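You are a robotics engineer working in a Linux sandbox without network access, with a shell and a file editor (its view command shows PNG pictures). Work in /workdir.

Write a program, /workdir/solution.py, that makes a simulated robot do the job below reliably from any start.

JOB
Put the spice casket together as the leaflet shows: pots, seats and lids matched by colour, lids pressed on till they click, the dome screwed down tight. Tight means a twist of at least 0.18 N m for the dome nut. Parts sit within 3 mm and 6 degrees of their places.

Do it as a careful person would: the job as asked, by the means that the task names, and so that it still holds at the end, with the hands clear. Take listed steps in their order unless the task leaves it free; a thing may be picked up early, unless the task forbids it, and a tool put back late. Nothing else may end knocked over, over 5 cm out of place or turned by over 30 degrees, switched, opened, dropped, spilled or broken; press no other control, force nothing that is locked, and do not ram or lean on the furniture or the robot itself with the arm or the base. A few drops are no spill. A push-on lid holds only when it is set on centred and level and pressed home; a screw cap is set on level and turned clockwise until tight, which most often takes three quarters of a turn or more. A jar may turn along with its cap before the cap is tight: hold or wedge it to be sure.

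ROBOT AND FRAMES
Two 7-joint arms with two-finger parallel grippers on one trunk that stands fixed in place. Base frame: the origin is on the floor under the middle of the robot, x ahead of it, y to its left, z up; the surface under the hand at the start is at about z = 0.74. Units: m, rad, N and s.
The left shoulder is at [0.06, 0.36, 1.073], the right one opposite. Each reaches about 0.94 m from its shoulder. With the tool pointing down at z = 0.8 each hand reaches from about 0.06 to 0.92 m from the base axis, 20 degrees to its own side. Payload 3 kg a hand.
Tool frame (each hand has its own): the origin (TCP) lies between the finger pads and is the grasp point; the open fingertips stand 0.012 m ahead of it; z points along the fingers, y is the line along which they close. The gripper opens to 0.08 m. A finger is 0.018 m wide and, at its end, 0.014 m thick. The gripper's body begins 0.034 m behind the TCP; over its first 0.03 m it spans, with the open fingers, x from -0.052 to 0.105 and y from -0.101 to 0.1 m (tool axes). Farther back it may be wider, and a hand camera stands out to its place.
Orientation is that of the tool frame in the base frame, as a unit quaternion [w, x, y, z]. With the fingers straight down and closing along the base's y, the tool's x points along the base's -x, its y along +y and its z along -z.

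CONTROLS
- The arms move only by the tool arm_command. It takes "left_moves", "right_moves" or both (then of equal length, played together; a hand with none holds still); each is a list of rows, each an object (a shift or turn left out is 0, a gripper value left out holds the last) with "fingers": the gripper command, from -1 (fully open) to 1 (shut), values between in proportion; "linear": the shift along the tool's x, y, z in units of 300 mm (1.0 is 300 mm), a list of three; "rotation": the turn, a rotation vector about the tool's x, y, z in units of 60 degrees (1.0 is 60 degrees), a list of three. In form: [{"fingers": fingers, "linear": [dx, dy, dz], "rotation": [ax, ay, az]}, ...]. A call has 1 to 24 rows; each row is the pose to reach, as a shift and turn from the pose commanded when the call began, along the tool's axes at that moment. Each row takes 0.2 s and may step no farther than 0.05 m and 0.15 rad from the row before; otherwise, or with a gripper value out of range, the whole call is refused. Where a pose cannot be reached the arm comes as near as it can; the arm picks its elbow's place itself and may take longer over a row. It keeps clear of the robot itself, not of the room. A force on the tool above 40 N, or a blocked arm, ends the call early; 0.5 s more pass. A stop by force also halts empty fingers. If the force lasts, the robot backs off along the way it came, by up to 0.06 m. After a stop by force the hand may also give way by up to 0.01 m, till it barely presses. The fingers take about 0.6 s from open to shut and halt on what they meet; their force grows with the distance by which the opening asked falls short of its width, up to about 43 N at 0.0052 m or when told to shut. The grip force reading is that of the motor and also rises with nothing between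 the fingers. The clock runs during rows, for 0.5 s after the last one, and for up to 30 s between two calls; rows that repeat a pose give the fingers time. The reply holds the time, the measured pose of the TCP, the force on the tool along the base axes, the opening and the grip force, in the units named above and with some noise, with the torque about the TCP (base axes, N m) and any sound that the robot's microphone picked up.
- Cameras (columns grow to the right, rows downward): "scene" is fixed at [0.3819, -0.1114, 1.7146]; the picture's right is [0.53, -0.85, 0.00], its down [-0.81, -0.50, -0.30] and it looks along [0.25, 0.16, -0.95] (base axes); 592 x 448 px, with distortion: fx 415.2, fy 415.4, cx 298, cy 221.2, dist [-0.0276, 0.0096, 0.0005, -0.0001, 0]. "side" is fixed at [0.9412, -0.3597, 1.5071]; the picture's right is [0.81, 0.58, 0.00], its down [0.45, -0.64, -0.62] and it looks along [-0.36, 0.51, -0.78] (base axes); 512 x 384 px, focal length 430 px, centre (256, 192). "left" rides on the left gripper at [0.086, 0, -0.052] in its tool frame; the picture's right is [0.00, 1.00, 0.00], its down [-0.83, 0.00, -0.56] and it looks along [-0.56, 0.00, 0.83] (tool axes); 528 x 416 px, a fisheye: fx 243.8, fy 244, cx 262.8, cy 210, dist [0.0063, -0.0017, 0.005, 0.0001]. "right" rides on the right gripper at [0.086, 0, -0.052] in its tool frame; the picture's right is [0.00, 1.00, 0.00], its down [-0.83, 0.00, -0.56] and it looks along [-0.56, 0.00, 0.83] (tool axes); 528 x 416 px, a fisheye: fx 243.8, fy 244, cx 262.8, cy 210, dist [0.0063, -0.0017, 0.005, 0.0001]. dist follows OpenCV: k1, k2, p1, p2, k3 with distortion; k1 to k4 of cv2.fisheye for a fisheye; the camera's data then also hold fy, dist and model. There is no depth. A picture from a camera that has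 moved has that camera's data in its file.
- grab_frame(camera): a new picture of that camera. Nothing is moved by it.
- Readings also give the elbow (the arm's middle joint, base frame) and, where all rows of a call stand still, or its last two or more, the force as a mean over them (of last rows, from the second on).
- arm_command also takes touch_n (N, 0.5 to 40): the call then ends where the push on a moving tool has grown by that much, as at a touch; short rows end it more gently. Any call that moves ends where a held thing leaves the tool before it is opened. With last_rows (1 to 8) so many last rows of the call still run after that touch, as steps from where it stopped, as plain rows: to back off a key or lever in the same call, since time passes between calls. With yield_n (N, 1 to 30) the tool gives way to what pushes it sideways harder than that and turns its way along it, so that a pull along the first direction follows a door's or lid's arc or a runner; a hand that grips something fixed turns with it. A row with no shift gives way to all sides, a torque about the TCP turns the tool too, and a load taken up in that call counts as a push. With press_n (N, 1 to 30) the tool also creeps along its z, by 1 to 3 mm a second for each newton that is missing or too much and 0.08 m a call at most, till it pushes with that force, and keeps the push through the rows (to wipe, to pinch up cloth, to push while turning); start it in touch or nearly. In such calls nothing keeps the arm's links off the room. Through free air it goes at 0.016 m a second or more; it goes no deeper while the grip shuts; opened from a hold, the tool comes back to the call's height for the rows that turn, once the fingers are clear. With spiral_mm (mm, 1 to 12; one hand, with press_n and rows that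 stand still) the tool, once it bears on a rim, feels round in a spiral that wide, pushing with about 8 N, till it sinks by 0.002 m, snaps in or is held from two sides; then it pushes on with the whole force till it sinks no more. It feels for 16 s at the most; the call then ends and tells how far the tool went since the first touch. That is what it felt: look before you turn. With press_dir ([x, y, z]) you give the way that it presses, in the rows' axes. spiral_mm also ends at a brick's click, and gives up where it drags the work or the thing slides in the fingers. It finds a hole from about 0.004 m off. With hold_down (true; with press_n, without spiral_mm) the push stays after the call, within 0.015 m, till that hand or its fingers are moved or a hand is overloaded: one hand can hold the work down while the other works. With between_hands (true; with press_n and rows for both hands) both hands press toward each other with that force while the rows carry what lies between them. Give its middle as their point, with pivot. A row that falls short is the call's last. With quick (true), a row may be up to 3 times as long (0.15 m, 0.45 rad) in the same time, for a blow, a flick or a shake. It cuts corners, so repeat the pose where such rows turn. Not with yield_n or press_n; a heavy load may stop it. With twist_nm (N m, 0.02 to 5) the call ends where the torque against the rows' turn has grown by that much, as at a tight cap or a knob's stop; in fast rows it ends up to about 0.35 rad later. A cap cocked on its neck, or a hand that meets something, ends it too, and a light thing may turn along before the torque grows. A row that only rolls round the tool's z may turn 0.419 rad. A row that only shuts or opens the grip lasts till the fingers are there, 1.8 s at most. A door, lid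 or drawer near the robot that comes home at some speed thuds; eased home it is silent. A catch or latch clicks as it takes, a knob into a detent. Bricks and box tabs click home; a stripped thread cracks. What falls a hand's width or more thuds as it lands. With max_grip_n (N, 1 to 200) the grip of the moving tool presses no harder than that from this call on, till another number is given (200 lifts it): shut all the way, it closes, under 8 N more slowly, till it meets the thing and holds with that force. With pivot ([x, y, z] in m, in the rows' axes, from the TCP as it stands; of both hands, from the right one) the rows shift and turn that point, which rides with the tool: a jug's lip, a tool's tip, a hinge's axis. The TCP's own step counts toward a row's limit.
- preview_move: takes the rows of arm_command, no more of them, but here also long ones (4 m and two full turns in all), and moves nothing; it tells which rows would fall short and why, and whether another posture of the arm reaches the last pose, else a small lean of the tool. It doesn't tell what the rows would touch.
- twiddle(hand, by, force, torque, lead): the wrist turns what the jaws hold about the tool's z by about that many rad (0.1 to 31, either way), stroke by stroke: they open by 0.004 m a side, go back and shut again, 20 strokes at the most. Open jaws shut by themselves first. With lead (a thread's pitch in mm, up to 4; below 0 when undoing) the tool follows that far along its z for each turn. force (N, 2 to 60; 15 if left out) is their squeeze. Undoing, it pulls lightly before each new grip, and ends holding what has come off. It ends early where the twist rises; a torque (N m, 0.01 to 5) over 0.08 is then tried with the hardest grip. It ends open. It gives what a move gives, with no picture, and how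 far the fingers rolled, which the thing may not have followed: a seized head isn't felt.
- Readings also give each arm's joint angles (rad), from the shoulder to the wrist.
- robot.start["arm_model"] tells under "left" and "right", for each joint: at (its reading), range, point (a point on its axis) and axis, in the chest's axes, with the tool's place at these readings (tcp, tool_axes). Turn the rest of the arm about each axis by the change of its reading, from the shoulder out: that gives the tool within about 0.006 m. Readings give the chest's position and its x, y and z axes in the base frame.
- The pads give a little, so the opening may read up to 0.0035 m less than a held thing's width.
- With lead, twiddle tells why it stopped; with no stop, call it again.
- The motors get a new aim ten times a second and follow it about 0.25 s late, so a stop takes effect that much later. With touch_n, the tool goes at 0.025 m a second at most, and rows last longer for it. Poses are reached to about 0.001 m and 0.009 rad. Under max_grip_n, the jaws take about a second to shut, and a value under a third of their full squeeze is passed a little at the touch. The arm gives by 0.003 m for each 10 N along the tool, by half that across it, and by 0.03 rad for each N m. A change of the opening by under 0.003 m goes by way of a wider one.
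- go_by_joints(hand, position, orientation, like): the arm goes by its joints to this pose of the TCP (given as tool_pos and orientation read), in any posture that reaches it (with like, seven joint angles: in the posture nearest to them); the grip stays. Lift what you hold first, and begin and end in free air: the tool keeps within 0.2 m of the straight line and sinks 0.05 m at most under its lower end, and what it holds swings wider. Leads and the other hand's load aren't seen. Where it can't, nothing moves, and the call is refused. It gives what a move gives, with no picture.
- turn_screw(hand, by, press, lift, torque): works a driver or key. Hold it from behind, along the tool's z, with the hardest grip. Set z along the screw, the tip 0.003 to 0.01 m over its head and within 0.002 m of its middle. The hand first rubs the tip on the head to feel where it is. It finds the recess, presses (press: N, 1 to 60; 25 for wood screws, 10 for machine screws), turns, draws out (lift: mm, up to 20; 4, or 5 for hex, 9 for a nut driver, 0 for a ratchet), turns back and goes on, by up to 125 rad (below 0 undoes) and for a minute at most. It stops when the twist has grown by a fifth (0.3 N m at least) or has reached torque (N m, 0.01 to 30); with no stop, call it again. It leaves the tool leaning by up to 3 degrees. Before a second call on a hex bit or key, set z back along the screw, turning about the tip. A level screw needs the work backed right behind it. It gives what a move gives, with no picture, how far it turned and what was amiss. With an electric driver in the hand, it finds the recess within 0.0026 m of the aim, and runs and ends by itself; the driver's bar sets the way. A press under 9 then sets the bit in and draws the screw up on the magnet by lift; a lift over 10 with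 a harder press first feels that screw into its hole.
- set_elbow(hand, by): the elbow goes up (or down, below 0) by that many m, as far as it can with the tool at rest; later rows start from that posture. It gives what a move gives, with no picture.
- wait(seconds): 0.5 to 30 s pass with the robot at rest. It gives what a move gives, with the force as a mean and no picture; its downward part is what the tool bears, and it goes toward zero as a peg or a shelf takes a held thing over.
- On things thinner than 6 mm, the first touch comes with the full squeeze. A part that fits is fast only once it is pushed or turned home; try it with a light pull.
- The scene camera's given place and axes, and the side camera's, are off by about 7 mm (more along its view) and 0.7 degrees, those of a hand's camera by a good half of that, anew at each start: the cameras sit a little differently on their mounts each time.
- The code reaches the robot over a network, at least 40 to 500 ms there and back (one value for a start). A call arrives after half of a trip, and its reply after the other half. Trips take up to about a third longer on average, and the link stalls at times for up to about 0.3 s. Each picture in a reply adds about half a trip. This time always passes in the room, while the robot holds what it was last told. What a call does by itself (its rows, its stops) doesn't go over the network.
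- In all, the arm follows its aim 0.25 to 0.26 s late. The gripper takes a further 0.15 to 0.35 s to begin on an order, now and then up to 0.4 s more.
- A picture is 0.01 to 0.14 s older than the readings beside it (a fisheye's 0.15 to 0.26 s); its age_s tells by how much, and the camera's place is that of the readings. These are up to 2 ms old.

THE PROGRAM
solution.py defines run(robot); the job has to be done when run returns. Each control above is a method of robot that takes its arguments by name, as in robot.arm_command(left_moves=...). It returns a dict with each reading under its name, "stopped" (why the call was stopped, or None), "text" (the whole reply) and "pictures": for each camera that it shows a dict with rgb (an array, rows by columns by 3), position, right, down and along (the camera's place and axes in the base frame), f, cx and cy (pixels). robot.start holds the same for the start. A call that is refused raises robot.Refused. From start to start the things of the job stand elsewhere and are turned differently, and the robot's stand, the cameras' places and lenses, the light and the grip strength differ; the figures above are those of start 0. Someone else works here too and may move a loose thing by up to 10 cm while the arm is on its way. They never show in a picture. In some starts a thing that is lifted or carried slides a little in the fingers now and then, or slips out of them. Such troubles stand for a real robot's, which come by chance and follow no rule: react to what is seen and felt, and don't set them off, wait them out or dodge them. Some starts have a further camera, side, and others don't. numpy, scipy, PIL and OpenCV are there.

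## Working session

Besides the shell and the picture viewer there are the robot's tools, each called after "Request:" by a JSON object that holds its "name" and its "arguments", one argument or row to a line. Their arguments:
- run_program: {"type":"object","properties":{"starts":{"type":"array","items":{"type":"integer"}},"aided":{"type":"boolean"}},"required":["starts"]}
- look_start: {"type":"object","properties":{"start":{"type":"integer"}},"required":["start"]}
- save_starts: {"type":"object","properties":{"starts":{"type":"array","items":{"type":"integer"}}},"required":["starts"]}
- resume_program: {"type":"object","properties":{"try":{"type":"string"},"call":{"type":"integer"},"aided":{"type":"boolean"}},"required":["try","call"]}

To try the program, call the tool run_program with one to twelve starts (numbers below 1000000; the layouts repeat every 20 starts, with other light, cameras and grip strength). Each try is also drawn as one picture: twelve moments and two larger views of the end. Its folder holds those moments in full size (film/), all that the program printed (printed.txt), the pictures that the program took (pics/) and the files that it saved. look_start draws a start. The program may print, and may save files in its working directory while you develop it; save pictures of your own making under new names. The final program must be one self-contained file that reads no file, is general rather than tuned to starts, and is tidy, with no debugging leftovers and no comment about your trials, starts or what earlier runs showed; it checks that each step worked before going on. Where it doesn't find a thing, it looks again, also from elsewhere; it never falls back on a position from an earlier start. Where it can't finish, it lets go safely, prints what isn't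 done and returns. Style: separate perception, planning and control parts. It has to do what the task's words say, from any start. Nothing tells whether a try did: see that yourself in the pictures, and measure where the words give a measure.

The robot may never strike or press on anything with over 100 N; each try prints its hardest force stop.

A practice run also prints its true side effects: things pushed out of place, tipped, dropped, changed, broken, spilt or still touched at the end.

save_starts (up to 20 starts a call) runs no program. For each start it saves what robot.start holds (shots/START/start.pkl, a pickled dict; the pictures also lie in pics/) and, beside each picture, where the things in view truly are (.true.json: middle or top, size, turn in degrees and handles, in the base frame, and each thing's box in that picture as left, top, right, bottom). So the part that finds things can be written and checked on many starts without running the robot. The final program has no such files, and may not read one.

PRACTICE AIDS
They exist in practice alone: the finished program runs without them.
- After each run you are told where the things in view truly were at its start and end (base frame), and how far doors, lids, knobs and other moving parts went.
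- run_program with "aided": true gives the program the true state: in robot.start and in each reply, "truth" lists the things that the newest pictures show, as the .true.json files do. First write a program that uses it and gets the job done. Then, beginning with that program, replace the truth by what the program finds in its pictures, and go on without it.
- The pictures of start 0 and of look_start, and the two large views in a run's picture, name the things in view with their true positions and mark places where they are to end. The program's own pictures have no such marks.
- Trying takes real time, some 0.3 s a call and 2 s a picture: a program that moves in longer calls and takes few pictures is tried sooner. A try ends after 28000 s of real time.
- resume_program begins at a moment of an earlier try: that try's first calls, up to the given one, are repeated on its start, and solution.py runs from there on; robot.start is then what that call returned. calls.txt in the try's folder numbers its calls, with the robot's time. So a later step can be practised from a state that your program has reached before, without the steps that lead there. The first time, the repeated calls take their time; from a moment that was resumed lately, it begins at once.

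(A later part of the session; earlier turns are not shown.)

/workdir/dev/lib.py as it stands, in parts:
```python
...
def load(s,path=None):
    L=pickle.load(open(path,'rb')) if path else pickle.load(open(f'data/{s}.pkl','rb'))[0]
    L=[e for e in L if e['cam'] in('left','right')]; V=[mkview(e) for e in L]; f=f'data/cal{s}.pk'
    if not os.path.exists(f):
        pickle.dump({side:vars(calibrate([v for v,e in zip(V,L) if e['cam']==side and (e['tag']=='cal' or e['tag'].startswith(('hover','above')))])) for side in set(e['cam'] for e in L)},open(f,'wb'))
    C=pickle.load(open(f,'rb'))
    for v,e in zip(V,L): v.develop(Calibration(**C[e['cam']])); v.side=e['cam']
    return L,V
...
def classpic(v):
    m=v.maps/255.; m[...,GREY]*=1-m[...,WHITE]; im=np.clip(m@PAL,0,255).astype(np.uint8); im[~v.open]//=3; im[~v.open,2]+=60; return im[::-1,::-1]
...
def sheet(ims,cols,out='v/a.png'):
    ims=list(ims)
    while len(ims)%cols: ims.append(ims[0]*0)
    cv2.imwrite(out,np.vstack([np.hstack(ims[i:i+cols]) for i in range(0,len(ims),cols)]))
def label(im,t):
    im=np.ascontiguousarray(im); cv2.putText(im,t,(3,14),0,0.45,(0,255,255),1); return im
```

```bash
cd /workdir && cat src/b_see.py && cat dev/lib.py
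```

```text
# ======================================================================================
# Perception
# ======================================================================================

class View:
    """One picture of a hand's fisheye camera, with its pose and its maps of materials."""

    def __init__(self, picture, tool_pose, opening):
        self.rgb = np.asarray(picture["rgb"])
        u, _, vt = np.linalg.svd(np.column_stack([picture["right"], picture["down"], picture["along"]]))
        self.given_place, self.given_axes = np.array(picture["position"], float), u @ vt
        self.place, self.axes = self.given_place, self.given_axes
        self.focal = np.array([picture["f"], picture.get("fy", picture["f"])])
        self.centre = np.array([picture["cx"], picture["cy"]])
        self.bend = np.r_[np.asarray(picture["dist"], float)[3::-1], 1.0]
        self.tool_pose, self.opening = tool_pose, opening
        self.open = self._open_pixels()
        self.maps = None

    def develop(self, calibration):
        """Correct the camera's pose and sort the pixels into materials."""
        self.place = self.given_place + self.given_axes @ calibration.mount[:3]
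        self.axes = self.given_axes @ turn(calibration.mount[3:])
        self.open = self._open_pixels()
        self.place = self.place - UP * calibration.rise
        self.maps = material_maps(self.rgb, calibration.board_rgb)
        return self

    def _image_radius(self, angle):
        return angle * np.polyval(self.bend, angle * angle)

    def project(self, points):
        q = (points - self.place) @ self.axes
        r = np.hypot(q[..., 0], q[..., 1]) + 1e-12
        scale = self._image_radius(np.minimum(np.arctan2(r, q[..., 2]), 1.6)) / r
        return q[..., :2] * scale[..., None] * self.focal + self.centre

    def camera_rays(self, pixels):
        m = (pixels - self.centre) / self.focal
        r = np.hypot(m[..., 0], m[..., 1]) + 1e-12
        angle = r
        for _ in range(6):
            angle = angle * r / self._image_radius(angle)
        return np.concatenate([m * (np.sin(angle) / r)[..., None], np.cos(angle)[..., None]], -1)

    def _open_pixels(self):
        """The pixels that show the room: inside the lens's circle and not covered by the hand."""
        mask = np.zeros(self.rgb.shape[:2], np.uint8)
        cv2.circle(mask, tuple(int(c) for c in self.centre), int(1.1 * self.focal[0]), 1, -1)
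        mask[:3] = mask[-3:] = mask[:, :3] = mask[:, -3:] = 0
        place, axes = self.tool_pose
        lattice = np.stack(np.meshgrid(*[np.linspace(0, 1, 4)] * 3), -1).reshape(-1, 3)
        palm = [((-0.021, y, -0.07), (0.023, y + 0.026, -0.033)) for y in np.arange(-0.104, 0.1, 0.026)]
        for lo, hi in np.r_[finger_boxes(self.opening), palm]:
            pixels = self.project(place + (lo + lattice * (hi - lo)) @ axes.T)
            cv2.fillConvexPoly(mask, cv2.convexHull(pixels.round().astype(np.int32)), 0)
        return cv2.erode(mask, np.ones((5, 5), np.uint8)) > 0

    def _nearest(self, pixels):
        rows, columns = self.open.shape
        return (np.clip(pixels[..., 1] + 0.5, 0, rows - 1).astype(int),
                np.clip(pixels[..., 0] + 0.5, 0, columns - 1).astype(int))

    def shows(self, pixels):
        return self.open[self._nearest(pixels)]

    def materials(self, pixels):
        """How much each pixel looks like each material, from 0 to 1."""
        return self.maps[self._nearest(pixels)] / np.float32(255)

    def along(self, image, pixels):
        """An image's values at a two-dimensional array of places between the pixels."""
        pixels = pixels.astype(np.float32)
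        return cv2.remap(image, pixels[..., 0], pixels[..., 1], cv2.INTER_LINEAR).astype(np.float32)


def material_maps(rgb, board_rgb):
    """Sort pixels by hue and saturation; the blue board's colour stands for the light and the camera."""
    level = np.log(rgb / board_rgb + 0.1).astype(np.float32)
    redness, blueness = level[..., 0] - level[..., 1] - 0.155, level[..., 2] - level[..., 1] + 0.19
    light = level.mean(-1)
    hue, saturation = np.degrees(np.arctan2(blueness, redness)), np.hypot(redness, blueness)

    def near(red, blue, inner, outer):
        return ramp(np.hypot(redness - red, blueness - blue), outer, inner)

    def vivid(middle, spread, weak, strong):
        return ramp(np.abs((hue - middle + 180) % 360 - 180), spread + 12, spread - 12) * ramp(saturation, weak, strong)

    maps = {WOOD: near(0.175, -0.24, 0.06, 0.12) * ramp(light, -0.55, -0.35),
            BOARD: near(-0.155, 0.19, 0.06, 0.13) * ramp(light, -0.8, -0.55),
            BRASS: vivid(-72, 36, 0.36, 0.62),
            RED: vivid(3, 38, 0.25, 0.7),
            GREEN: vivid(-145, 38, 0.15, 0.55),
            BLUE: vivid(125, 50, 0.29, 0.55),
            WHITE: near(0, 0, 0.07, 0.2) * ramp(light, -0.5, -0.15),
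            GREY: near(0.03, -0.05, 0.1, 0.22),
            MIRROR: np.zeros_like(light)}
    return (255 * np.stack([maps[m] for m in sorted(maps)], -1)).astype(np.uint8)


def board_colour(views):
    """The board's colour in this camera: of the two commonest tints, wood and board, the bluer one."""
    pixels = np.vstack([v.rgb[v.open][::5] for v in views]).astype(float)
    level = np.log(pixels + 8)
    tint = level[:, [0, 2]] - level[:, [1]]
    edges = np.arange(-1, 1.001, 0.01)
    counts = ndimage.gaussian_filter(np.histogram2d(*tint.T, bins=(edges, edges))[0], 2.5)
    with_wood = counts * np.roll(counts, (-33, 43), (0, 1))
    peak = edges[list(np.unravel_index(with_wood.argmax(), counts.shape))]
    return np.median(pixels[np.linalg.norm(tint - peak, axis=1) < 0.06], 0)


# ---------------------------------------------------------------- camera mount from the pictures

def keypoints(view):
    grey = cv2.createCLAHE(2.0, (4, 4)).apply(cv2.cvtColor(view.rgb, cv2.COLOR_RGB2GRAY))
    sift = cv2.SIFT_create(1500, contrastThreshold=0.015, enable_precise_upscale=True)
    points, words = sift.detectAndCompute(grey, view.open.astype(np.uint8))
    return view.camera_rays(np.array([k.pt for k in points])), np.sqrt(words / (words.sum(1, keepdims=True) + 1e-6))


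def match_features(views):
    """For each feature that two pictures share: the pictures' numbers and its ray in each camera."""
    found = [keypoints(v) for v in views]
    matches = []
    for i, (rays_i, words_i) in enumerate(found):
        for j, (rays_j, words_j) in enumerate(found[:i]):
            likeness = words_i @ words_j.T
            best = likeness.argmax(1)
            distance = np.sqrt(np.maximum(2 - 2 * np.partition(likeness, -2, axis=1)[:, -2:], 0))
            sure = (distance[:, 1] < 0.82 * distance[:, 0]) & (likeness.argmax(0)[best] == np.arange(len(best)))
            matches.append((np.full(sure.sum(), i), np.full(sure.sum(), j), rays_i[sure], rays_j[best[sure]]))
    return [np.concatenate(column) for column in zip(*matches)]


@dataclass
class Calibration:
    mount: np.ndarray       # the camera's shift and turn on its mount, in its own axes
    rise: float             # how much higher than TABLE this arm finds the table
    board_rgb: np.ndarray


def calibrate(views):
    """Find the mount that makes rays to the same features meet; each picture gets a little slack."""
    i, j, rays_i, rays_j = match_features(views)
    given_axes, given_places = np.array([v.given_axes for v in views]), np.array([v.given_place for v in views])
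    stiffness = np.r_[np.full(6, 0.01), np.tile(np.repeat([1.5e-4, 3e-4], 3), len(views))] ** -2.0
    unknown, each = np.zeros(len(stiffness)), np.arange(len(i))
    for gate in (20, 12, 8, 5, 3, 2, 1.5, 1.2, 1, 1, 1):
        errors = unknown[:6] + unknown[6:].reshape(-1, 6)
        axes = given_axes @ turn(errors[:, 3:])
        places = given_places + np.einsum("nij,nj->ni", given_axes, errors[:, :3])
        a, b = np.einsum("nij,nj->ni", axes[i], rays_i), np.einsum("nij,nj->ni", axes[j], rays_j)
        base, normal, cosine = places[j] - places[i], np.cross(a, b), (a * b).sum(1)
        to_pixels = views[0].focal[0] / np.sqrt((np.cross(a, base) ** 2 + np.cross(b, base) ** 2).sum(1))
        miss = (normal * base).sum(1) * to_pixels
        depth = ((base * a).sum(1) - cosine * (base * b).sum(1)) / (1 - cosine ** 2 + 1e-9)
        points = places[i] + a * depth[:, None]
        good = (np.abs(miss) < gate) & (depth > 0.08) & (depth < 1) & (points[:, 2] > TABLE - 0.15)
        slope = np.zeros((len(i), len(views), 2, 3))
        slope[each, i] = np.stack([-normal, np.cross(a, np.cross(b, base))], 1) @ axes[i]
        slope[each, j] = np.stack([normal, np.cross(b, np.cross(base, a))], 1) @ axes[j]
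        slope = np.c_[slope.sum(1).reshape(-1, 6), slope.reshape(len(i), -1)] * to_pixels[:, None]
        weight = good / (1 + (3 * miss / gate) ** 2) / 0.4 ** 2
        unknown -= np.linalg.solve((slope.T * weight) @ slope + np.diag(stiffness),
                                   (slope.T * weight) @ miss + stiffness * unknown)
    heights = np.sort(points[good & (cosine < 0.97), 2])
    crowd = np.searchsorted(heights, heights + 0.003) - np.arange(len(heights))
    table = np.median(heights[crowd.argmax():crowd.argmax() + crowd.max()])
    return Calibration(unknown[:6], table - TABLE, board_colour(views))


# ---------------------------------------------------------------- fitting a shape to the pictures

def cast(things, origin, rays):
    """The distance to the first surface that each ray meets, and its material (-1 for none)."""
    depth, material = np.full(len(rays), np.inf), np.full(len(rays), -1)
    for thing in things:
        local_origin, local_rays = (origin - thing.foot) @ thing.axes, rays @ thing.axes
        for piece in thing.pieces:
            to_middle = piece.middle - local_origin
            near = np.flatnonzero((local_rays @ to_middle) ** 2 > to_middle @ to_middle - 1.01 * piece.extent ** 2)
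            if not len(near):
                continue
            (x, y, z), (dx, dy, dz) = local_origin - piece.offset, local_rays[near].T[:, :, None]
            dr, dh = np.diff(piece.r), np.diff(piece.z)
            # Along a segment, at the fraction s, the ray's point lies at (px + s qx, py + s qy).
            t0, t1 = (piece.z[:-1] - z) / (dz + 1e-12), dh / (dz + 1e-12)
            px, py, qx, qy = x + t0 * dx, y + t0 * dy, t1 * dx, t1 * dy
            a, b = qx * qx + qy * qy - dr * dr, px * qx + py * qy - piece.r[:-1] * dr
            with np.errstate(invalid="ignore", divide="ignore"):
                root = np.sqrt(b * b - a * (px * px + py * py - piece.r[:-1] ** 2))
                s = np.stack([(-b - root) / a, (-b + root) / a])
            t = t0 + s * t1
            t = np.where((s >= 0) & (s <= 1) & (t > 0), t, np.inf).min(0)
            segment, first = t.argmin(1), t.min(1)
            closer = first < depth[near]
            depth[near[closer]], material[near[closer]] = first[closer], piece.material[segment[closer]]
    return depth, material


def contour_points(thing, eye, spacing):
    """Points and tangents on the thing's circles and on its silhouette lines as seen from `eye`."""
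    points, tangents = [], []
    for piece in thing.pieces:
        for r, z in zip(piece.r, piece.z):
            count = min(int(2 * np.pi * r / spacing), 60)
            ring = heading(np.linspace(0, 2 * np.pi, count, endpoint=False) + 0.1)
            points.append(piece.offset + r * ring + z * UP)
            tangents.append(ring[:, [1, 0, 2]] * [-1, 1, 0])
        local_eye = (eye - thing.foot) @ thing.axes - piece.offset
        for r, z, dr, dz in zip(piece.r, piece.z, np.diff(piece.r), np.diff(piece.z)):
            cosine = (r + dr / dz * (local_eye[2] - z)) / np.hypot(*local_eye[:2]) if dz else 1
            count = min(int(np.hypot(dr, dz) / spacing + 0.5), 12)
            if abs(cosine) < 1 and count:
                s = (np.arange(count)[:, None] + 0.5) / count
                for side in heading(bearing(local_eye) + np.arccos(cosine) * np.array([-1, 1])):
                    points.append(piece.offset + (r + s * dr) * side + (z + s * dz) * UP)
                    tangents.append(np.tile(dr * side + dz * UP, (count, 1)))
    return thing.point(np.vstack(points)), np.vstack(tangents) @ thing.axes.T


def match_edges(thing, view, others, search):
    """Find the thing's visible borders between materials in a picture, within `search` pixels.

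    Returns each border point, its normal (pixels per metre), how far along the normal the picture
    shows that border (pixels), and how clear it is there (0 to 1).
    """
    pixel = np.linalg.norm(thing.middle - view.place) / view.focal[0]
    points, tangents = contour_points(thing, view.place, 3.5 * pixel)
    shown = view.shows(view.project(points))
    sight = points[shown] - view.place
    distance = np.linalg.norm(sight, axis=1)
    across = unit(np.cross(sight, tangents[shown])) * distance[:, None] / view.focal[0]

    def both_sides(things, pixels):
        rays = unit(np.vstack([sight - pixels * across, sight + pixels * across]))
        return (result.reshape(2, -1) for result in cast(things, view.place, rays))

    depth, material = both_sides([thing], 0.01)
    border = (material[0] != material[1]) & (depth.min(0) > distance - 0.002)
    sight, distance, across = sight[border], distance[border], across[border]
    (own_depth, own), (other_depth, other) = both_sides([thing], 1.4), both_sides(others, 1.4)
    material = np.where(own_depth < other_depth, own, other)
    border = ((material[0] != material[1]) & (other_depth.min(0) > distance - 0.001)
              & ((material >= 0) & (material != MIRROR)).any(0))
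    points, across, material = view.place + sight[border], across[border], material[:, border]
    if not len(points):
        return np.zeros((0, 3)), np.zeros((0, 3)), np.zeros(0), np.zeros(0)

    offsets = np.arange(-search - 3, search + 3.25, 0.5)
    middle = view.project(points)
    lines = middle[:, None] + offsets[:, None] * (view.project(points + across) - middle)[:, None]
    maps, each = view.along(view.maps, lines) / 255, np.arange(len(points))
    side = maps[each, :, material[1]] - maps[each, :, material[0]]
    step = (side[:, 9:-3] - side[:, 3:-9]) * view.shows(lines[:, 9:-3]) * view.shows(lines[:, 3:-9])
    best = (step * np.exp(-0.7 * (offsets[6:-6] / search) ** 2)).argmax(1)
    clarity = np.clip(step[each, best], 0, 1)

    # The border lies halfway between the colours on its two sides.
    window = best[:, None] + 6 + np.arange(-4, 5)
    colours = view.along(view.rgb, lines)[each[:, None], window]
    colours -= 0.7 * colours.mean(-1, keepdims=True)
    change = colours[:, -2:].mean(1) - colours[:, :2].mean(1)
    rise = np.maximum(np.einsum("nkc,nc->nk", np.diff(colours, axis=1), change), 1e-6) ** 2
    shift = (rise * (offsets[window[:, :-1]] + 0.25)).sum(1) / rise.sum(1)
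    return points, across / (across ** 2).sum(1, keepdims=True), shift, clarity


FREE = np.array([0.02, 0.02, 0.01, 0.4, 0.4, 0.4])
STANDING = np.array([0.02, 0.02, 1e-6, 1e-6, 1e-6, 0.4])


def fit(thing, views, others=(), freedom=FREE, frame=np.eye(3), searches=(7, 4, 2.5, 2.5)):
    """Move the thing until its borders lie on those in the pictures.

    `freedom` says how far it may be expected to shift along and turn about the axes of `frame`.
    """
    others = [o for o in others if o.name != thing.name]
    moved = np.zeros(6)
    for search in searches:
        points, normals, shift, clarity = map(np.concatenate, zip(*(match_edges(thing, v, others, search)
                                                                    for v in views)))
        slope = np.c_[normals @ frame, np.cross(points - thing.middle, normals) @ frame]
        step = np.zeros(6)
        for scale in np.geomspace(search, max(0.5, search / 5), 6):
            weight = ramp(clarity, 0.15, 0.6) / (1 + ((shift - slope @ step) / scale) ** 2) ** 2
            step = np.linalg.solve((slope.T * weight) @ slope + np.diag(freedom ** -2.0),
                                   (slope.T * weight) @ shift - moved / freedom ** 2)
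        moved += step
        axes = turn(frame @ step[3:]) @ thing.axes
        thing = thing.at(thing.middle + frame @ step[:3] - axes[:, 2] * thing.height / 2, axes)
        thing.support = np.sum((clarity > 0.3) & (np.abs(shift - slope @ step) < 1.2)) / (len(shift) + 10)
    return thing
import sys,pickle,glob,time,os
exec(''.join(open(f).read() for f in sorted(glob.glob('/workdir/src/[ab]*.py'))))
np.set_printoptions(suppress=True,linewidth=220,precision=2)
def qmat(q): return Rotation.from_quat([q[1],q[2],q[3],q[0]]).as_matrix()
NAMES={'casket dish':'dish','engraved dome':'dome','dome nut':'nut'}
for c in COLOURS: NAMES[c+' spice pot']=c+' pot'; NAMES[c+' pot lid']=c+' lid'
def mkview(e):
    r=e['read']; s=e['cam']; return View(e['pic'],(np.array(r[s+'_tool_pos']),qmat(r[s+'_orientation'])),r[s+'_width'])
def load(s,path=None):
    L=pickle.load(open(path,'rb')) if path else pickle.load(open(f'data/{s}.pkl','rb'))[0]
    L=[e for e in L if e['cam'] in('left','right')]; V=[mkview(e) for e in L]; f=f'data/cal{s}.pk'
    if not os.path.exists(f):
        pickle.dump({side:vars(calibrate([v for v,e in zip(V,L) if e['cam']==side and (e['tag']=='cal' or e['tag'].startswith(('hover','above')))])) for side in set(e['cam'] for e in L)},open(f,'wb'))
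    C=pickle.load(open(f,'rb'))
    for v,e in zip(V,L): v.develop(Calibration(**C[e['cam']])); v.side=e['cam']
    return L,V
def truth(L):
    T={}
    for e in L[::-1]:
        for t in e['truth']:
            if t['name'] in NAMES:
                th=Thing(NAMES[t['name']]); th.foot=np.array(t['centre'])-UP*th.height/2; th.true_tilt=t['tilt']; th.true_mid=np.array(t['centre'])
                if t['tilt']<2: th.foot[2]=t['foot_top_z'][0]
                if th.kind=='dish': th.axes=turn(UP*np.radians(t['yaw']+45))
                T[th.name]=th
    return T
STARTS=sorted(int(f[5:-4]) for f in glob.glob('data/*.pkl'))
PAL=np.array([(60,120,170),(160,130,100),(0,200,255),(0,0,255),(0,200,0),(255,60,0),(255,255,255),(90,90,90),(0,0,0)],float)
def classpic(v):
    m=v.maps/255.; m[...,GREY]*=1-m[...,WHITE]; im=np.clip(m@PAL,0,255).astype(np.uint8); im[~v.open]//=3; im[~v.open,2]+=60; return im[::-1,::-1]
def overlay(th,v,others=(),size=200,k=None):
    others=[o for o in others if o.name!=th.name]
    c=v.project(th.middle); R=1.25*np.hypot(th.radius,th.height/2)/np.linalg.norm(th.middle-v.place)*244; k=k or size/2/R
    M=np.array([[-k,0,size/2+k*c[0]],[0,-k,size/2+k*c[1]]]); im=cv2.warpAffine(np.ascontiguousarray(v.rgb[...,::-1]),M,(size,size),flags=cv2.INTER_CUBIC)
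    im=np.clip(im*1.4,0,255).astype(np.uint8)
    P,N,s,cl=match_edges(th,v,others,2.5)
    for p,n,a,b in zip(P,N,s,cl):
        u=M@np.r_[v.project(p),1]; w=M@np.r_[v.project(p+n/(n@n)*a),1]
        if b>0.3: cv2.line(im,tuple((u*16).astype(int)),tuple((w*16).astype(int)),(255,0,255),1,cv2.LINE_AA,4)
        cv2.circle(im,tuple((u*16).astype(int)),14,(255,255,0) if b>0.3 else (0,0,255),-1,cv2.LINE_AA,4)
    return im
def sheet(ims,cols,out='v/a.png'):
    ims=list(ims)
    while len(ims)%cols: ims.append(ims[0]*0)
    cv2.imwrite(out,np.vstack([np.hstack(ims[i:i+cols]) for i in range(0,len(ims),cols)]))
def label(im,t):
    im=np.ascontiguousarray(im); cv2.putText(im,t,(3,14),0,0.45,(0,255,255),1); return im
```

```bash
cd /workdir && cat dev/base.py && cat dev/g1.py
```

```text
import numpy as np, time, pickle, json
from scipy.spatial.transform import Rotation as Rot
def qmat(q): return Rot.from_quat([q[1],q[2],q[3],q[0]]).as_matrix()
def unit(v): v=np.asarray(v,float); return v/np.linalg.norm(v)
CAM=np.array([0.086,0,-0.052]); ALONG=unit([-0.5627,0,0.8266]); Z=np.array([0,0,1.])
def Ry(a): return Rot.from_euler('y',a).as_matrix()
def Rz(a): return Rot.from_euler('z',a).as_matrix()
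def ori(yaw=0.,pitch=0.,roll=0.):
    "pitch>0: fingers point forward (away from the camera side)"
    return Rz(yaw)@Ry(-pitch)@Rot.from_euler('x',roll).as_matrix()@np.diag([-1.,1,-1])
def viewpose(target,dist,yaw,pitch=0.,roll=0.):
    R=ori(yaw,pitch,roll); c=np.array(target)-R@ALONG*dist
    return c-R@CAM,R
def extra(r):
    return ' / '.join(l for l in r['text'].split('\n') if not l.startswith(('clock','left_','right_','chest','left joints','right joints')))
LAST={}
class Arm:
    def __init__(s,robot,side,f=-1.):
        s.r=robot; s.side=side; LAST.setdefault('r',robot.start); s.f=f; s.p,s.R=s.meas()
    def meas(s): return np.array(LAST['r'][s.side+'_tool_pos']),qmat(LAST['r'][s.side+'_orientation'])
    def rows(s,poses,f=None):
        return [{'fingers':float(s.f if f is None else f),'linear':(s.R.T@(p-s.p)/0.3).tolist(),'rotation':(Rot.from_matrix(s.R.T@R).as_rotvec()/(np.pi/3)).tolist()} for p,R in poses]
    def report(s,r,tag=''):
        LAST['r']=r; p,R=s.meas()
        print(tag,s.side[0],'t',r['clock'],'p',p,'err',np.round((p-s.p)*1000,1),'rot',np.round(Rot.from_matrix(R@s.R.T).as_rotvec(),3),'F',r[s.side+'_force'],'T',r[s.side+'_ft_torque'],'w',r[s.side+'_width'],r[s.side+'_grasp_force'],'|',r['stopped'],'|',extra(r))
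    def send(s,poses,f=None,show=None,**kw):
        if f is not None: s.f=f
        r=s.r.arm_command(**{s.side+'_moves':s.rows(poses)},**kw); LAST['r']=r
        s.p,s.R=poses[-1]
        if show or (QUIET==0 and (r['stopped'] or extra(r))): s.report(r,show or '!')
        p,R=s.meas()
        if r['stopped'] or 'press_n' in kw or 'yield_n' in kw or 'reach' in r['text'] or np.linalg.norm(p-s.p)>0.006: s.p,s.R=p,R
        return r
    def move(s,p=None,R=None,f=None,step=0.04,rstep=0.13,hold=0,**kw):
        p=np.array(s.p if p is None else p,float); R=s.R if R is None else R
        rv=Rot.from_matrix(s.R.T@R).as_rotvec(); n=int(max(1,np.ceil(np.linalg.norm(p-s.p)/step),np.ceil(np.linalg.norm(rv)/rstep)))
        poses=[(s.p+(p-s.p)*k/n,s.R@Rot.from_rotvec(rv*k/n).as_matrix()) for k in range(1,n+1)]+[(p,R)]*hold
        for i in range(0,len(poses),24):
            r=s.send(poses[i:i+24],f,**kw)
            if r['stopped']: break
        return r
    def fine(s,p,R=None,n=3,**kw):
        R=s.R if R is None else R; p=np.array(p,float)
        s.move(p,R,hold=1,**kw)
        for k in range(n):
            q,Q=s.meas()
            if np.linalg.norm(q-p)<0.0007: break
            s.p,s.R=q,Q; s.move(p,R,hold=1)
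    def grip(s,width,**kw):
        return s.move(f=1-2*width/0.08,**kw)
TRUTH={}
def note(r):
    for t in r.get('truth') or []: TRUTH[t['name']]=t
def T(name): return np.array(TRUTH[name]['centre'])
LOG=[]
def shot(A,cam=None,tag=''):
    w=A.r.wait(seconds=0.5); LAST['r']=w
    r=A.r.grab_frame(camera=cam or A.side); note(r)
    pic=r['pictures'][cam or A.side]
    LOG.append(dict(cam=cam or A.side,tag=tag,pic=pic,truth=r.get('truth'),read={k:v for k,v in w.items() if k not in('truth','pictures','text')}))
    return r
def dump(name='log.pkl'): pickle.dump(LOG,open(name,'wb'))
def calviews(A,c):
    sg=1 if A.side=='left' else -1
    for d,yaw,pitch in [(0.3,0,-0.55),(0.3,0.9,-0.3),(0.3,0.6,0.25),(0.3,-0.3,0.3),(0.3,-1.2,0.3),(0.28,-1.9,0.),(0.28,-1.6,-0.5),(0.22,-0.6,0)]:
        p,Rm=viewpose(c,d,sg*yaw,pitch); p[2]=max(p[2],0.90)
        A.move(p,Rm); shot(A,tag='cal')
SH={'left':np.array([0.06,0.36]),'right':np.array([0.06,-0.36])}
def travel(s,p,R,**kw):
    p=np.array(p,float); sg=1 if s.side=='left' else -1
    a,b=s.R[:,2],R[:,2]; c=np.cross(a,b); n=np.linalg.norm(c); sw=c/n*np.arctan2(n,a@b) if n>1e-9 else c*0
    M=(Rot.from_rotvec(sw).as_matrix()@s.R).T@R; tw=np.arctan2(M[1,0],M[0,0])
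    az=lambda q:np.arctan2(*(q[:2]-SH[s.side])[::-1])
    q7=LAST['r'][s.side+'_joint angles'][6]
    tw=min((tw+k*2*np.pi for k in(-1,0,1)),key=lambda t:abs(q7+sg*(-t-az(p)+az(s.p))+0.85))
    n=int(np.ceil(max(1,np.linalg.norm(p-s.p)/0.045,np.hypot(tw,np.linalg.norm(sw))/0.14)))
    poses=[(s.p+(p-s.p)*k/n,Rot.from_rotvec(sw*k/n).as_matrix()@s.R@Rz(tw*k/n)) for k in range(1,n+1)]
    for i in range(0,n,20): r=s.send(poses[i:i+20],**kw)
    return r
Arm.travel=travel
def extra(r):
    return ' / '.join(l for l in r['text'].split('\n') if not l.startswith(('clock','left_','right_','chest','left joints','right joints','stops so far','stopped in')))
SEAT={'green':45,'red':-45,'blue':135,'white':-135}
def seat(col):
    a=np.radians(SEAT[col]+TRUTH['casket dish']['yaw']+90); d=T('casket dish')
    return np.array([d[0]+0.04*np.cos(a),d[1]+0.04*np.sin(a),0.752]),a
def pick(A,name,dz,w,yaw=0.,grip=20):
    c=T(name); A.f=1-2*w/0.08; A.travel([c[0],c[1],0.90],ori(yaw)); shot(A,tag='above '+name); c=T(name)
    A.fine(c+Z*(dz+0.03)); shot(A,tag='near '+name); A.fine(c+Z*dz,step=0.01)
    A.move(f=1,hold=2,max_grip_n=grip,show='grip'); off=A.meas()[0]-c
    A.move([c[0],c[1],0.91],step=0.03); shot(A,tag='held '+name); A.report(LAST['r'],'weight')
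    return off
QUIET=0
def wrist_reach(side,p,R):
    S=np.r_[SH[side],1.073]; d=p-0.207*R[:,2]-S; a=d@R[:,2]
    return np.hypot(a,np.linalg.norm(d-a*R[:,2])-0.088)
PARK={'left':[0.40,0.50,1.08],'right':[0.40,-0.50,1.08]}
SURVEY=[(0.34,0,-0.55),(0.30,0.9,-0.35),(0.30,0.7,0.2),(0.30,-0.2,0.3),(0.30,-1.1,0.3),(0.28,-1.9,0.),(0.30,-1.6,-0.55),(0.24,-0.5,-0.1)]
def run(robot):
    note(robot.start)
    A={s:Arm(robot,s) for s in ('left','right')}
    for s in ('right','left'): A[s].travel(PARK[s],ori())
    note(robot.grab_frame(camera='scene'))
    print(sorted(TRUTH))
    b=T('blue work board') if 'blue work board' in TRUTH else T('engraved dome')+[0,-0.212,0]
    for side,dy in (('left',0.08),('right',-0.2)):
        H=A[side]; sg=1 if side=='left' else -1; c=np.array([b[0]-0.02,b[1]+dy,0.75])
        for d,yaw,pitch in SURVEY:
            p,Rm=viewpose(c,d,sg*yaw,pitch); p[2]=max(p[2],0.91)
            H.travel(p,Rm); shot(H,tag='cal')
        for n in sorted([n for n in TRUTH if n.endswith(('pot','lid','nut','dome','dish'))],key=lambda n:-sg*T(n)[1]):
            c=T(n); top=TRUTH[n]['foot_top_z'][1]
            if (c[1]>b[1]-0.14)!=(side=='left'): continue
            az=np.arctan2(*(c[:2]-SH[side])[::-1])*0.6
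            for pitch in (0,0.15,0.3,0.45):
                Rm=ori(az,pitch); p=np.r_[c[:2],top]-Rm[:,2]*0.055
                if wrist_reach(side,p,Rm)<0.695: break
            H.travel(np.r_[H.p[:2],max(H.p[2],0.91)],H.R); H.travel(np.r_[p[:2],max(p[2],0.91)],Rm,f=-0.6); H.move(p,Rm); shot(H,tag='hover '+n)
        H.move(np.r_[H.p[:2]-[0.03,0],0.95]); H.travel(PARK[side],ori(),f=-1)
    shot(A['left'],'scene')
    pickle.dump(TRUTH,open('truth.pkl','wb'))
    dump()
```

```bash
cd /workdir && cat > dev/v1.py <<'E'
exec(open('dev/lib.py').read())
L,V=load(32)
ims=[label(np.ascontiguousarray(V[i].rgb[::-1,::-1,::-1]),L[i]['tag']+' '+L[i]['cam']) for i in (0,2,9)]+[classpic(V[i]) for i in (0,2,9)]
sheet(ims,3)
print([(e['cam'],e['tag']) for e in L])
print({k:(v['centre'],v['size'],v.get('tilt')) for k,v in pickle.load(open('data/32.pkl','rb'))[1].items()})
E
python dev/v1.py
```

```text
[('left', 'cal'), ('left', 'cal'), ('left', 'cal'), ('left', 'cal'), ('left', 'cal'), ('left', 'cal'), ('left', 'cal'), ('left', 'cal'), ('left', 'hover engraved dome'), ('left', 'hover casket dish'), ('left', 'hover green pot lid'), ('left', 'hover red spice pot'), ('left', 'hover blue spice pot'), ('right', 'cal'), ('right', 'cal'), ('right', 'cal'), ('right', 'cal'), ('right', 'cal'), ('right', 'cal'), ('right', 'cal'), ('right', 'cal'), ('right', 'hover blue pot lid'), ('right', 'hover dome nut'), ('right', 'hover green spice pot'), ('right', 'hover white spice pot'), ('right', 'hover red pot lid'), ('right', 'hover white pot lid')]Traceback (most recent call last):
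  File "/workdir/dev/v1.py", line 6, in <module>
    print({k:(v['centre'],v['size'],v.get('tilt')) for k,v in pickle.load(open('data/32.pkl','rb'))[1].items()})
              ~^^^^^^^^^^
IndexError: only integers, slices (`:`), ellipsis (`...`), numpy.newaxis (`None`) and integer or boolean arrays are valid indices
```

View /workdir/v/a.png

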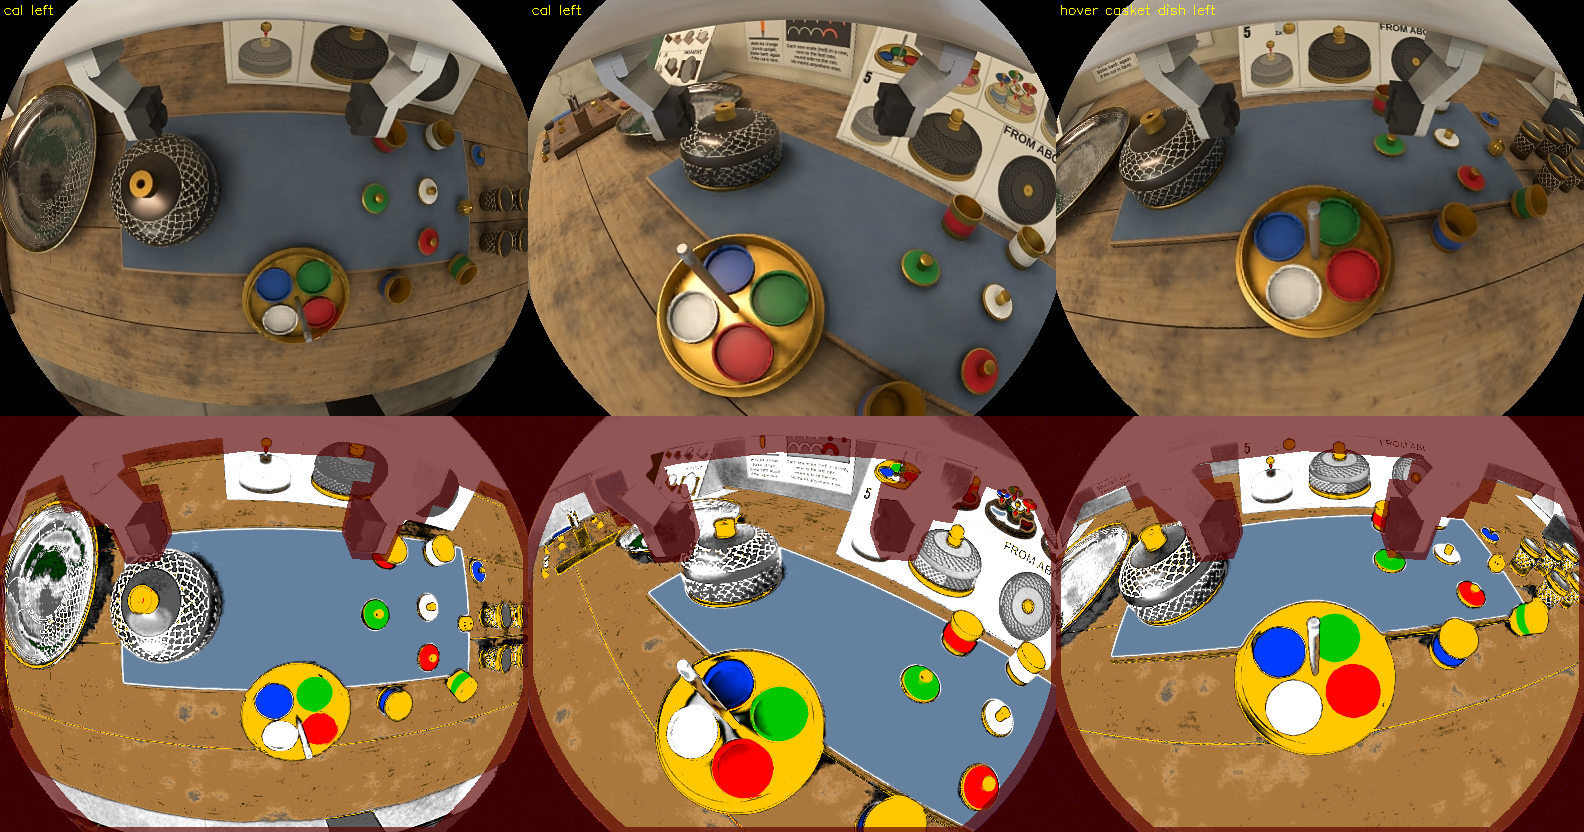

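View /workdir/start0/pics/000_scene.png

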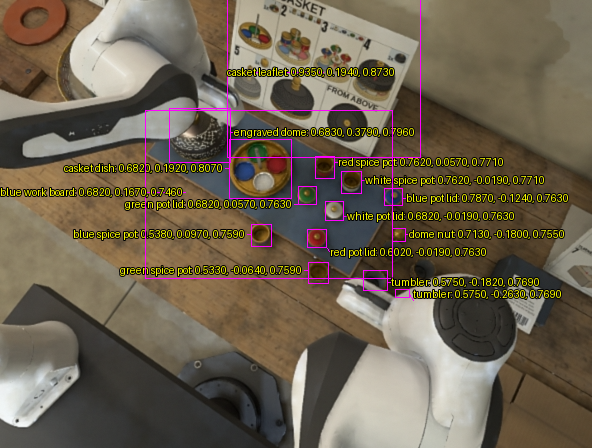

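```bash
cd /workdir && cat tab.py; ls shots/0 shots/0/pics; python - <<'E'
import json,glob,numpy as np
for s in range(20):
    T={}
    for f in glob.glob(f'shots/{s}/pics/*.true.json'):
        d=json.load(open(f)); d=d if isinstance(d,list) else d.get('things',d)
        for t in d:
            T[(t['name'],tuple(t['centre']))]=t
    if s==0: print(list(T.values())[0])
    sh=lambda n:n.replace(' spice pot','P').replace(' pot lid','L').replace('engraved ','').replace('casket ','').replace('dome nut','nut').replace('blue work ','')
    print(s,' '.join(f"{sh(t['name'])}({t['centre'][0]*1000:.0f},{t['centre'][1]*1000:.0f}"+(f",t{t['tilt']:.0f}" if t.get('tilt',0)>2 and 'leaf' not in t['name'] else '')+(f",y{t['yaw']:.0f}" if 'board' in t['name'] or 'leaf' in t['name'] else '')+")" for k,t in sorted(T.items()) if 'tumbler' not in k[0]), 'T',[tuple(int(x*1000) for x in k[1][:2]) for k in sorted(T) if 'tumbler' in k[0]][:2])
E
```

```text
import json,glob,pickle
def truth(s):
    T={}
    for f in glob.glob(f'shots/{s}/pics/*.true.json'):
        for t in json.load(open(f))['things']:
            T[(t['name'],tuple(t['centre']))]=t
    return list(T.values())
if __name__=='__main__':
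  names=['casket dish','engraved dome','dome nut','blue work board','casket leaflet']+[f'{c} spice pot' for c in ['red','green','blue','white']]+[f'{c} pot lid' for c in ['red','green','blue','white']]
  for grp in (names[:5],names[5:9],names[9:]):
    print(grp)
    for s in range(20):
        T=truth(s); line=f'{s:2d} '
        for n in grp:
            t=[t for t in T if t['name']==n]
            if not t: line+=' '*30; continue
            t=t[0]; line+='| %.3f %6.3f %.3f %4d t%d '%(t['centre'][0],t['centre'][1],t['foot_top_z'][0],t['yaw'],t['tilt'])
        print(line)
  for s in range(20):
    st=pickle.load(open(f'shots/{s}/start.pkl','rb'))
    print(s,st['left_tool_pos'],st['right_tool_pos'],st['chest position'],{k:(v['rgb'].shape[:2],v['f'],v.get('model')) for k,v in st['pictures'].items() if k in('left',)}, list(st['pictures']), sorted(set(t['name'] for t in truth(s))-set(names)))
shots/0:
pics
start.pkl

shots/0/pics:
000_left.json
000_left.png
000_left.true.json
000_right.json
000_right.png
000_right.true.json
000_scene.json
000_scene.png
000_scene.true.json
000_side.json
000_side.png
000_side.true.json
{'name': 'casket dish', 'centre': [0.682, 0.192, 0.807], 'size': [0.154, 0.154, 0.11], 'yaw': -90.0, 'tilt': 0, 'foot_top_z': [0.752, 0.862], 'box': [158, 103, 264, 205]}
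0 blueL(787,-124) blueP(538,97) board(682,167,y-90) dish(682,192) leaflet(935,194,y-85) nut(713,-180) dome(683,379) greenL(682,57) greenP(533,-64) redL(602,-19) redP(762,57) whiteL(682,-19) whiteP(762,-19) T [(575, -344), (575, -263)]
1 blueL(701,-193) blueP(485,-5,t27) dish(618,94) nut(509,-105) dome(616,281) greenL(622,-57) greenP(469,-197) redL(541,-177) redP(711,-29) whiteL(604,-132) whiteP(700,-117) T [(525, -363), (525, -282)]
2 blueL(713,-33) blueP(508,105) dish(586,242) nut(756,-97) dome(670,442) greenL(670,120) greenP(570,-34) redL(497,35) redP(737,162) whiteL(670,44) whiteP(770,33) T [(575, -213), (575, -132)]
3 blueL(677,-264) blueP(461,-131) dish(620,55) nut(769,-215) dome(620,242) greenL(620,-80) greenP(474,-236) redL(596,-216) redP(720,-83) whiteL(620,-156) whiteP(700,-156) T [(525, -494), (525, -413)]
4 blueL(730,-172) blueP(477,55,t18) dish(620,105) nut(661,-242) dome(620,292) greenL(546,-20) greenP(502,-212) redL(508,-107) redP(700,-30) whiteL(620,-106) whiteP(700,-106) T [(525, -444), (525, -363)]
5 blueL(644,-137) blueP(493,7,t32) dish(621,143) nut(786,-124) dome(617,330) greenL(624,8) greenP(444,-100) redL(517,-66) redP(704,10) whiteL(626,-68) whiteP(716,-87) T [(525, -394), (525, -313)]
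6 blueL(669,-240) blueP(478,-9,t18) dish(671,55) nut(443,-72) dome(620,242) greenL(560,-85) greenP(489,-251,t32) redL(475,-144) redP(669,-82) whiteL(563,-159) whiteP(700,-156) T [(525, -494), (525, -413)]
7 blueL(800,-32) blueP(586,184,t26) dish(720,255) nut(808,-89) dome(720,442) greenL(720,120) greenP(675,-60) redL(556,63) redP(800,120) whiteL(732,32) whiteP(800,44) T [(625, -294), (625, -213)]
8 blueL(895,-151) blueP(635,16) dish(717,150) nut(551,4) dome(719,337) greenL(731,9) greenP(633,-136) redL(634,-60) redP(795,14) whiteL(699,-85) whiteP(794,-62) T [(625, -394), (625, -313)]
9 blueL(740,-153) blueP(547,64) dish(617,197) nut(480,43) dome(629,386) greenL(627,64) greenP(573,-85) redL(565,-14) redP(707,63) whiteL(627,-12) whiteP(694,-68) T [(525, -263), (525, -182)]
10 blueL(827,-185,t24) blueP(560,7) board(720,130,y-90) dish(605,157) nut(573,-75) dome(720,342) greenL(720,56) greenP(558,-185) redL(640,-56) redP(818,17) whiteL(720,-56) whiteP(800,-56) T [(625, -394), (625, -313)]
11 blueL(825,-229,t34) blueP(640,-30) dish(565,105,t6) nut(564,-91) dome(720,292) greenL(734,-10) greenP(561,-220) redL(568,-150) redP(800,-30) whiteL(727,-146) whiteP(800,-106) T [(625, -444), (625, -363)]
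12 blueL(795,-114) blueP(573,108) dish(561,260,t6) nut(693,-42) dome(720,442) greenL(708,144) greenP(586,-36,t26) redL(640,44) redP(800,120) whiteL(720,44) whiteP(812,17) T [(625, -294), (625, -213)]
13 blueL(654,-155) blueP(474,-40) dish(620,155) nut(754,-133) dome(620,342) greenL(620,20) greenP(507,-160) redL(540,-56) redP(700,20) shipping label(643,-520) whiteL(620,-56) whiteP(700,-56) T [(525, -394), (525, -313)]
14 blueL(733,-139) blueP(528,99,t19) dish(670,155) nut(492,-107) dome(670,342) greenL(670,20) greenP(594,-92) redL(577,-18) redP(750,20) whiteL(670,-56) whiteP(750,-56) T [(575, -394), (575, -313)]
15 blueL(700,-82) blueP(472,104) dish(620,205) nut(663,-179) dome(620,392) greenL(603,66) greenP(556,-99) redL(446,-38) redP(700,70) whiteL(612,-10) whiteP(700,-6) T [(525, -344), (525, -263)]
16 blueL(800,-182) blueP(555,42) dish(720,105) nut(858,-245) dome(720,292) greenL(720,-30) greenP(621,-210) redL(631,-79) redP(800,-30) whiteL(720,-106) whiteP(800,-106) T [(625, -444), (625, -363)]
17 blueL(696,-164) blueP(484,41,t23) board(620,130,y-90) dish(546,163) nut(483,-172) dome(620,342) greenL(605,5) greenP(450,-83) redL(516,-60) redP(692,49) whiteL(620,-56) whiteP(700,-56) T [(525, -313), (525, -232)]
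18 blueL(751,-40,t32) blueP(510,115) dish(618,235) nut(448,93) dome(620,442) greenL(620,120) greenP(477,-63,t18) redL(540,44) redP(700,120) whiteL(620,44) whiteP(700,44) T [(525, -294), (525, -213)]
19 blueL(746,-181,t32) blueP(517,37) dish(670,155) nut(588,-131) dome(670,342) greenL(670,20) greenP(498,-132) redL(573,-67) redP(750,20) whiteL(686,-44) whiteP(769,-60) T [(575, -394), (575, -313)]
```

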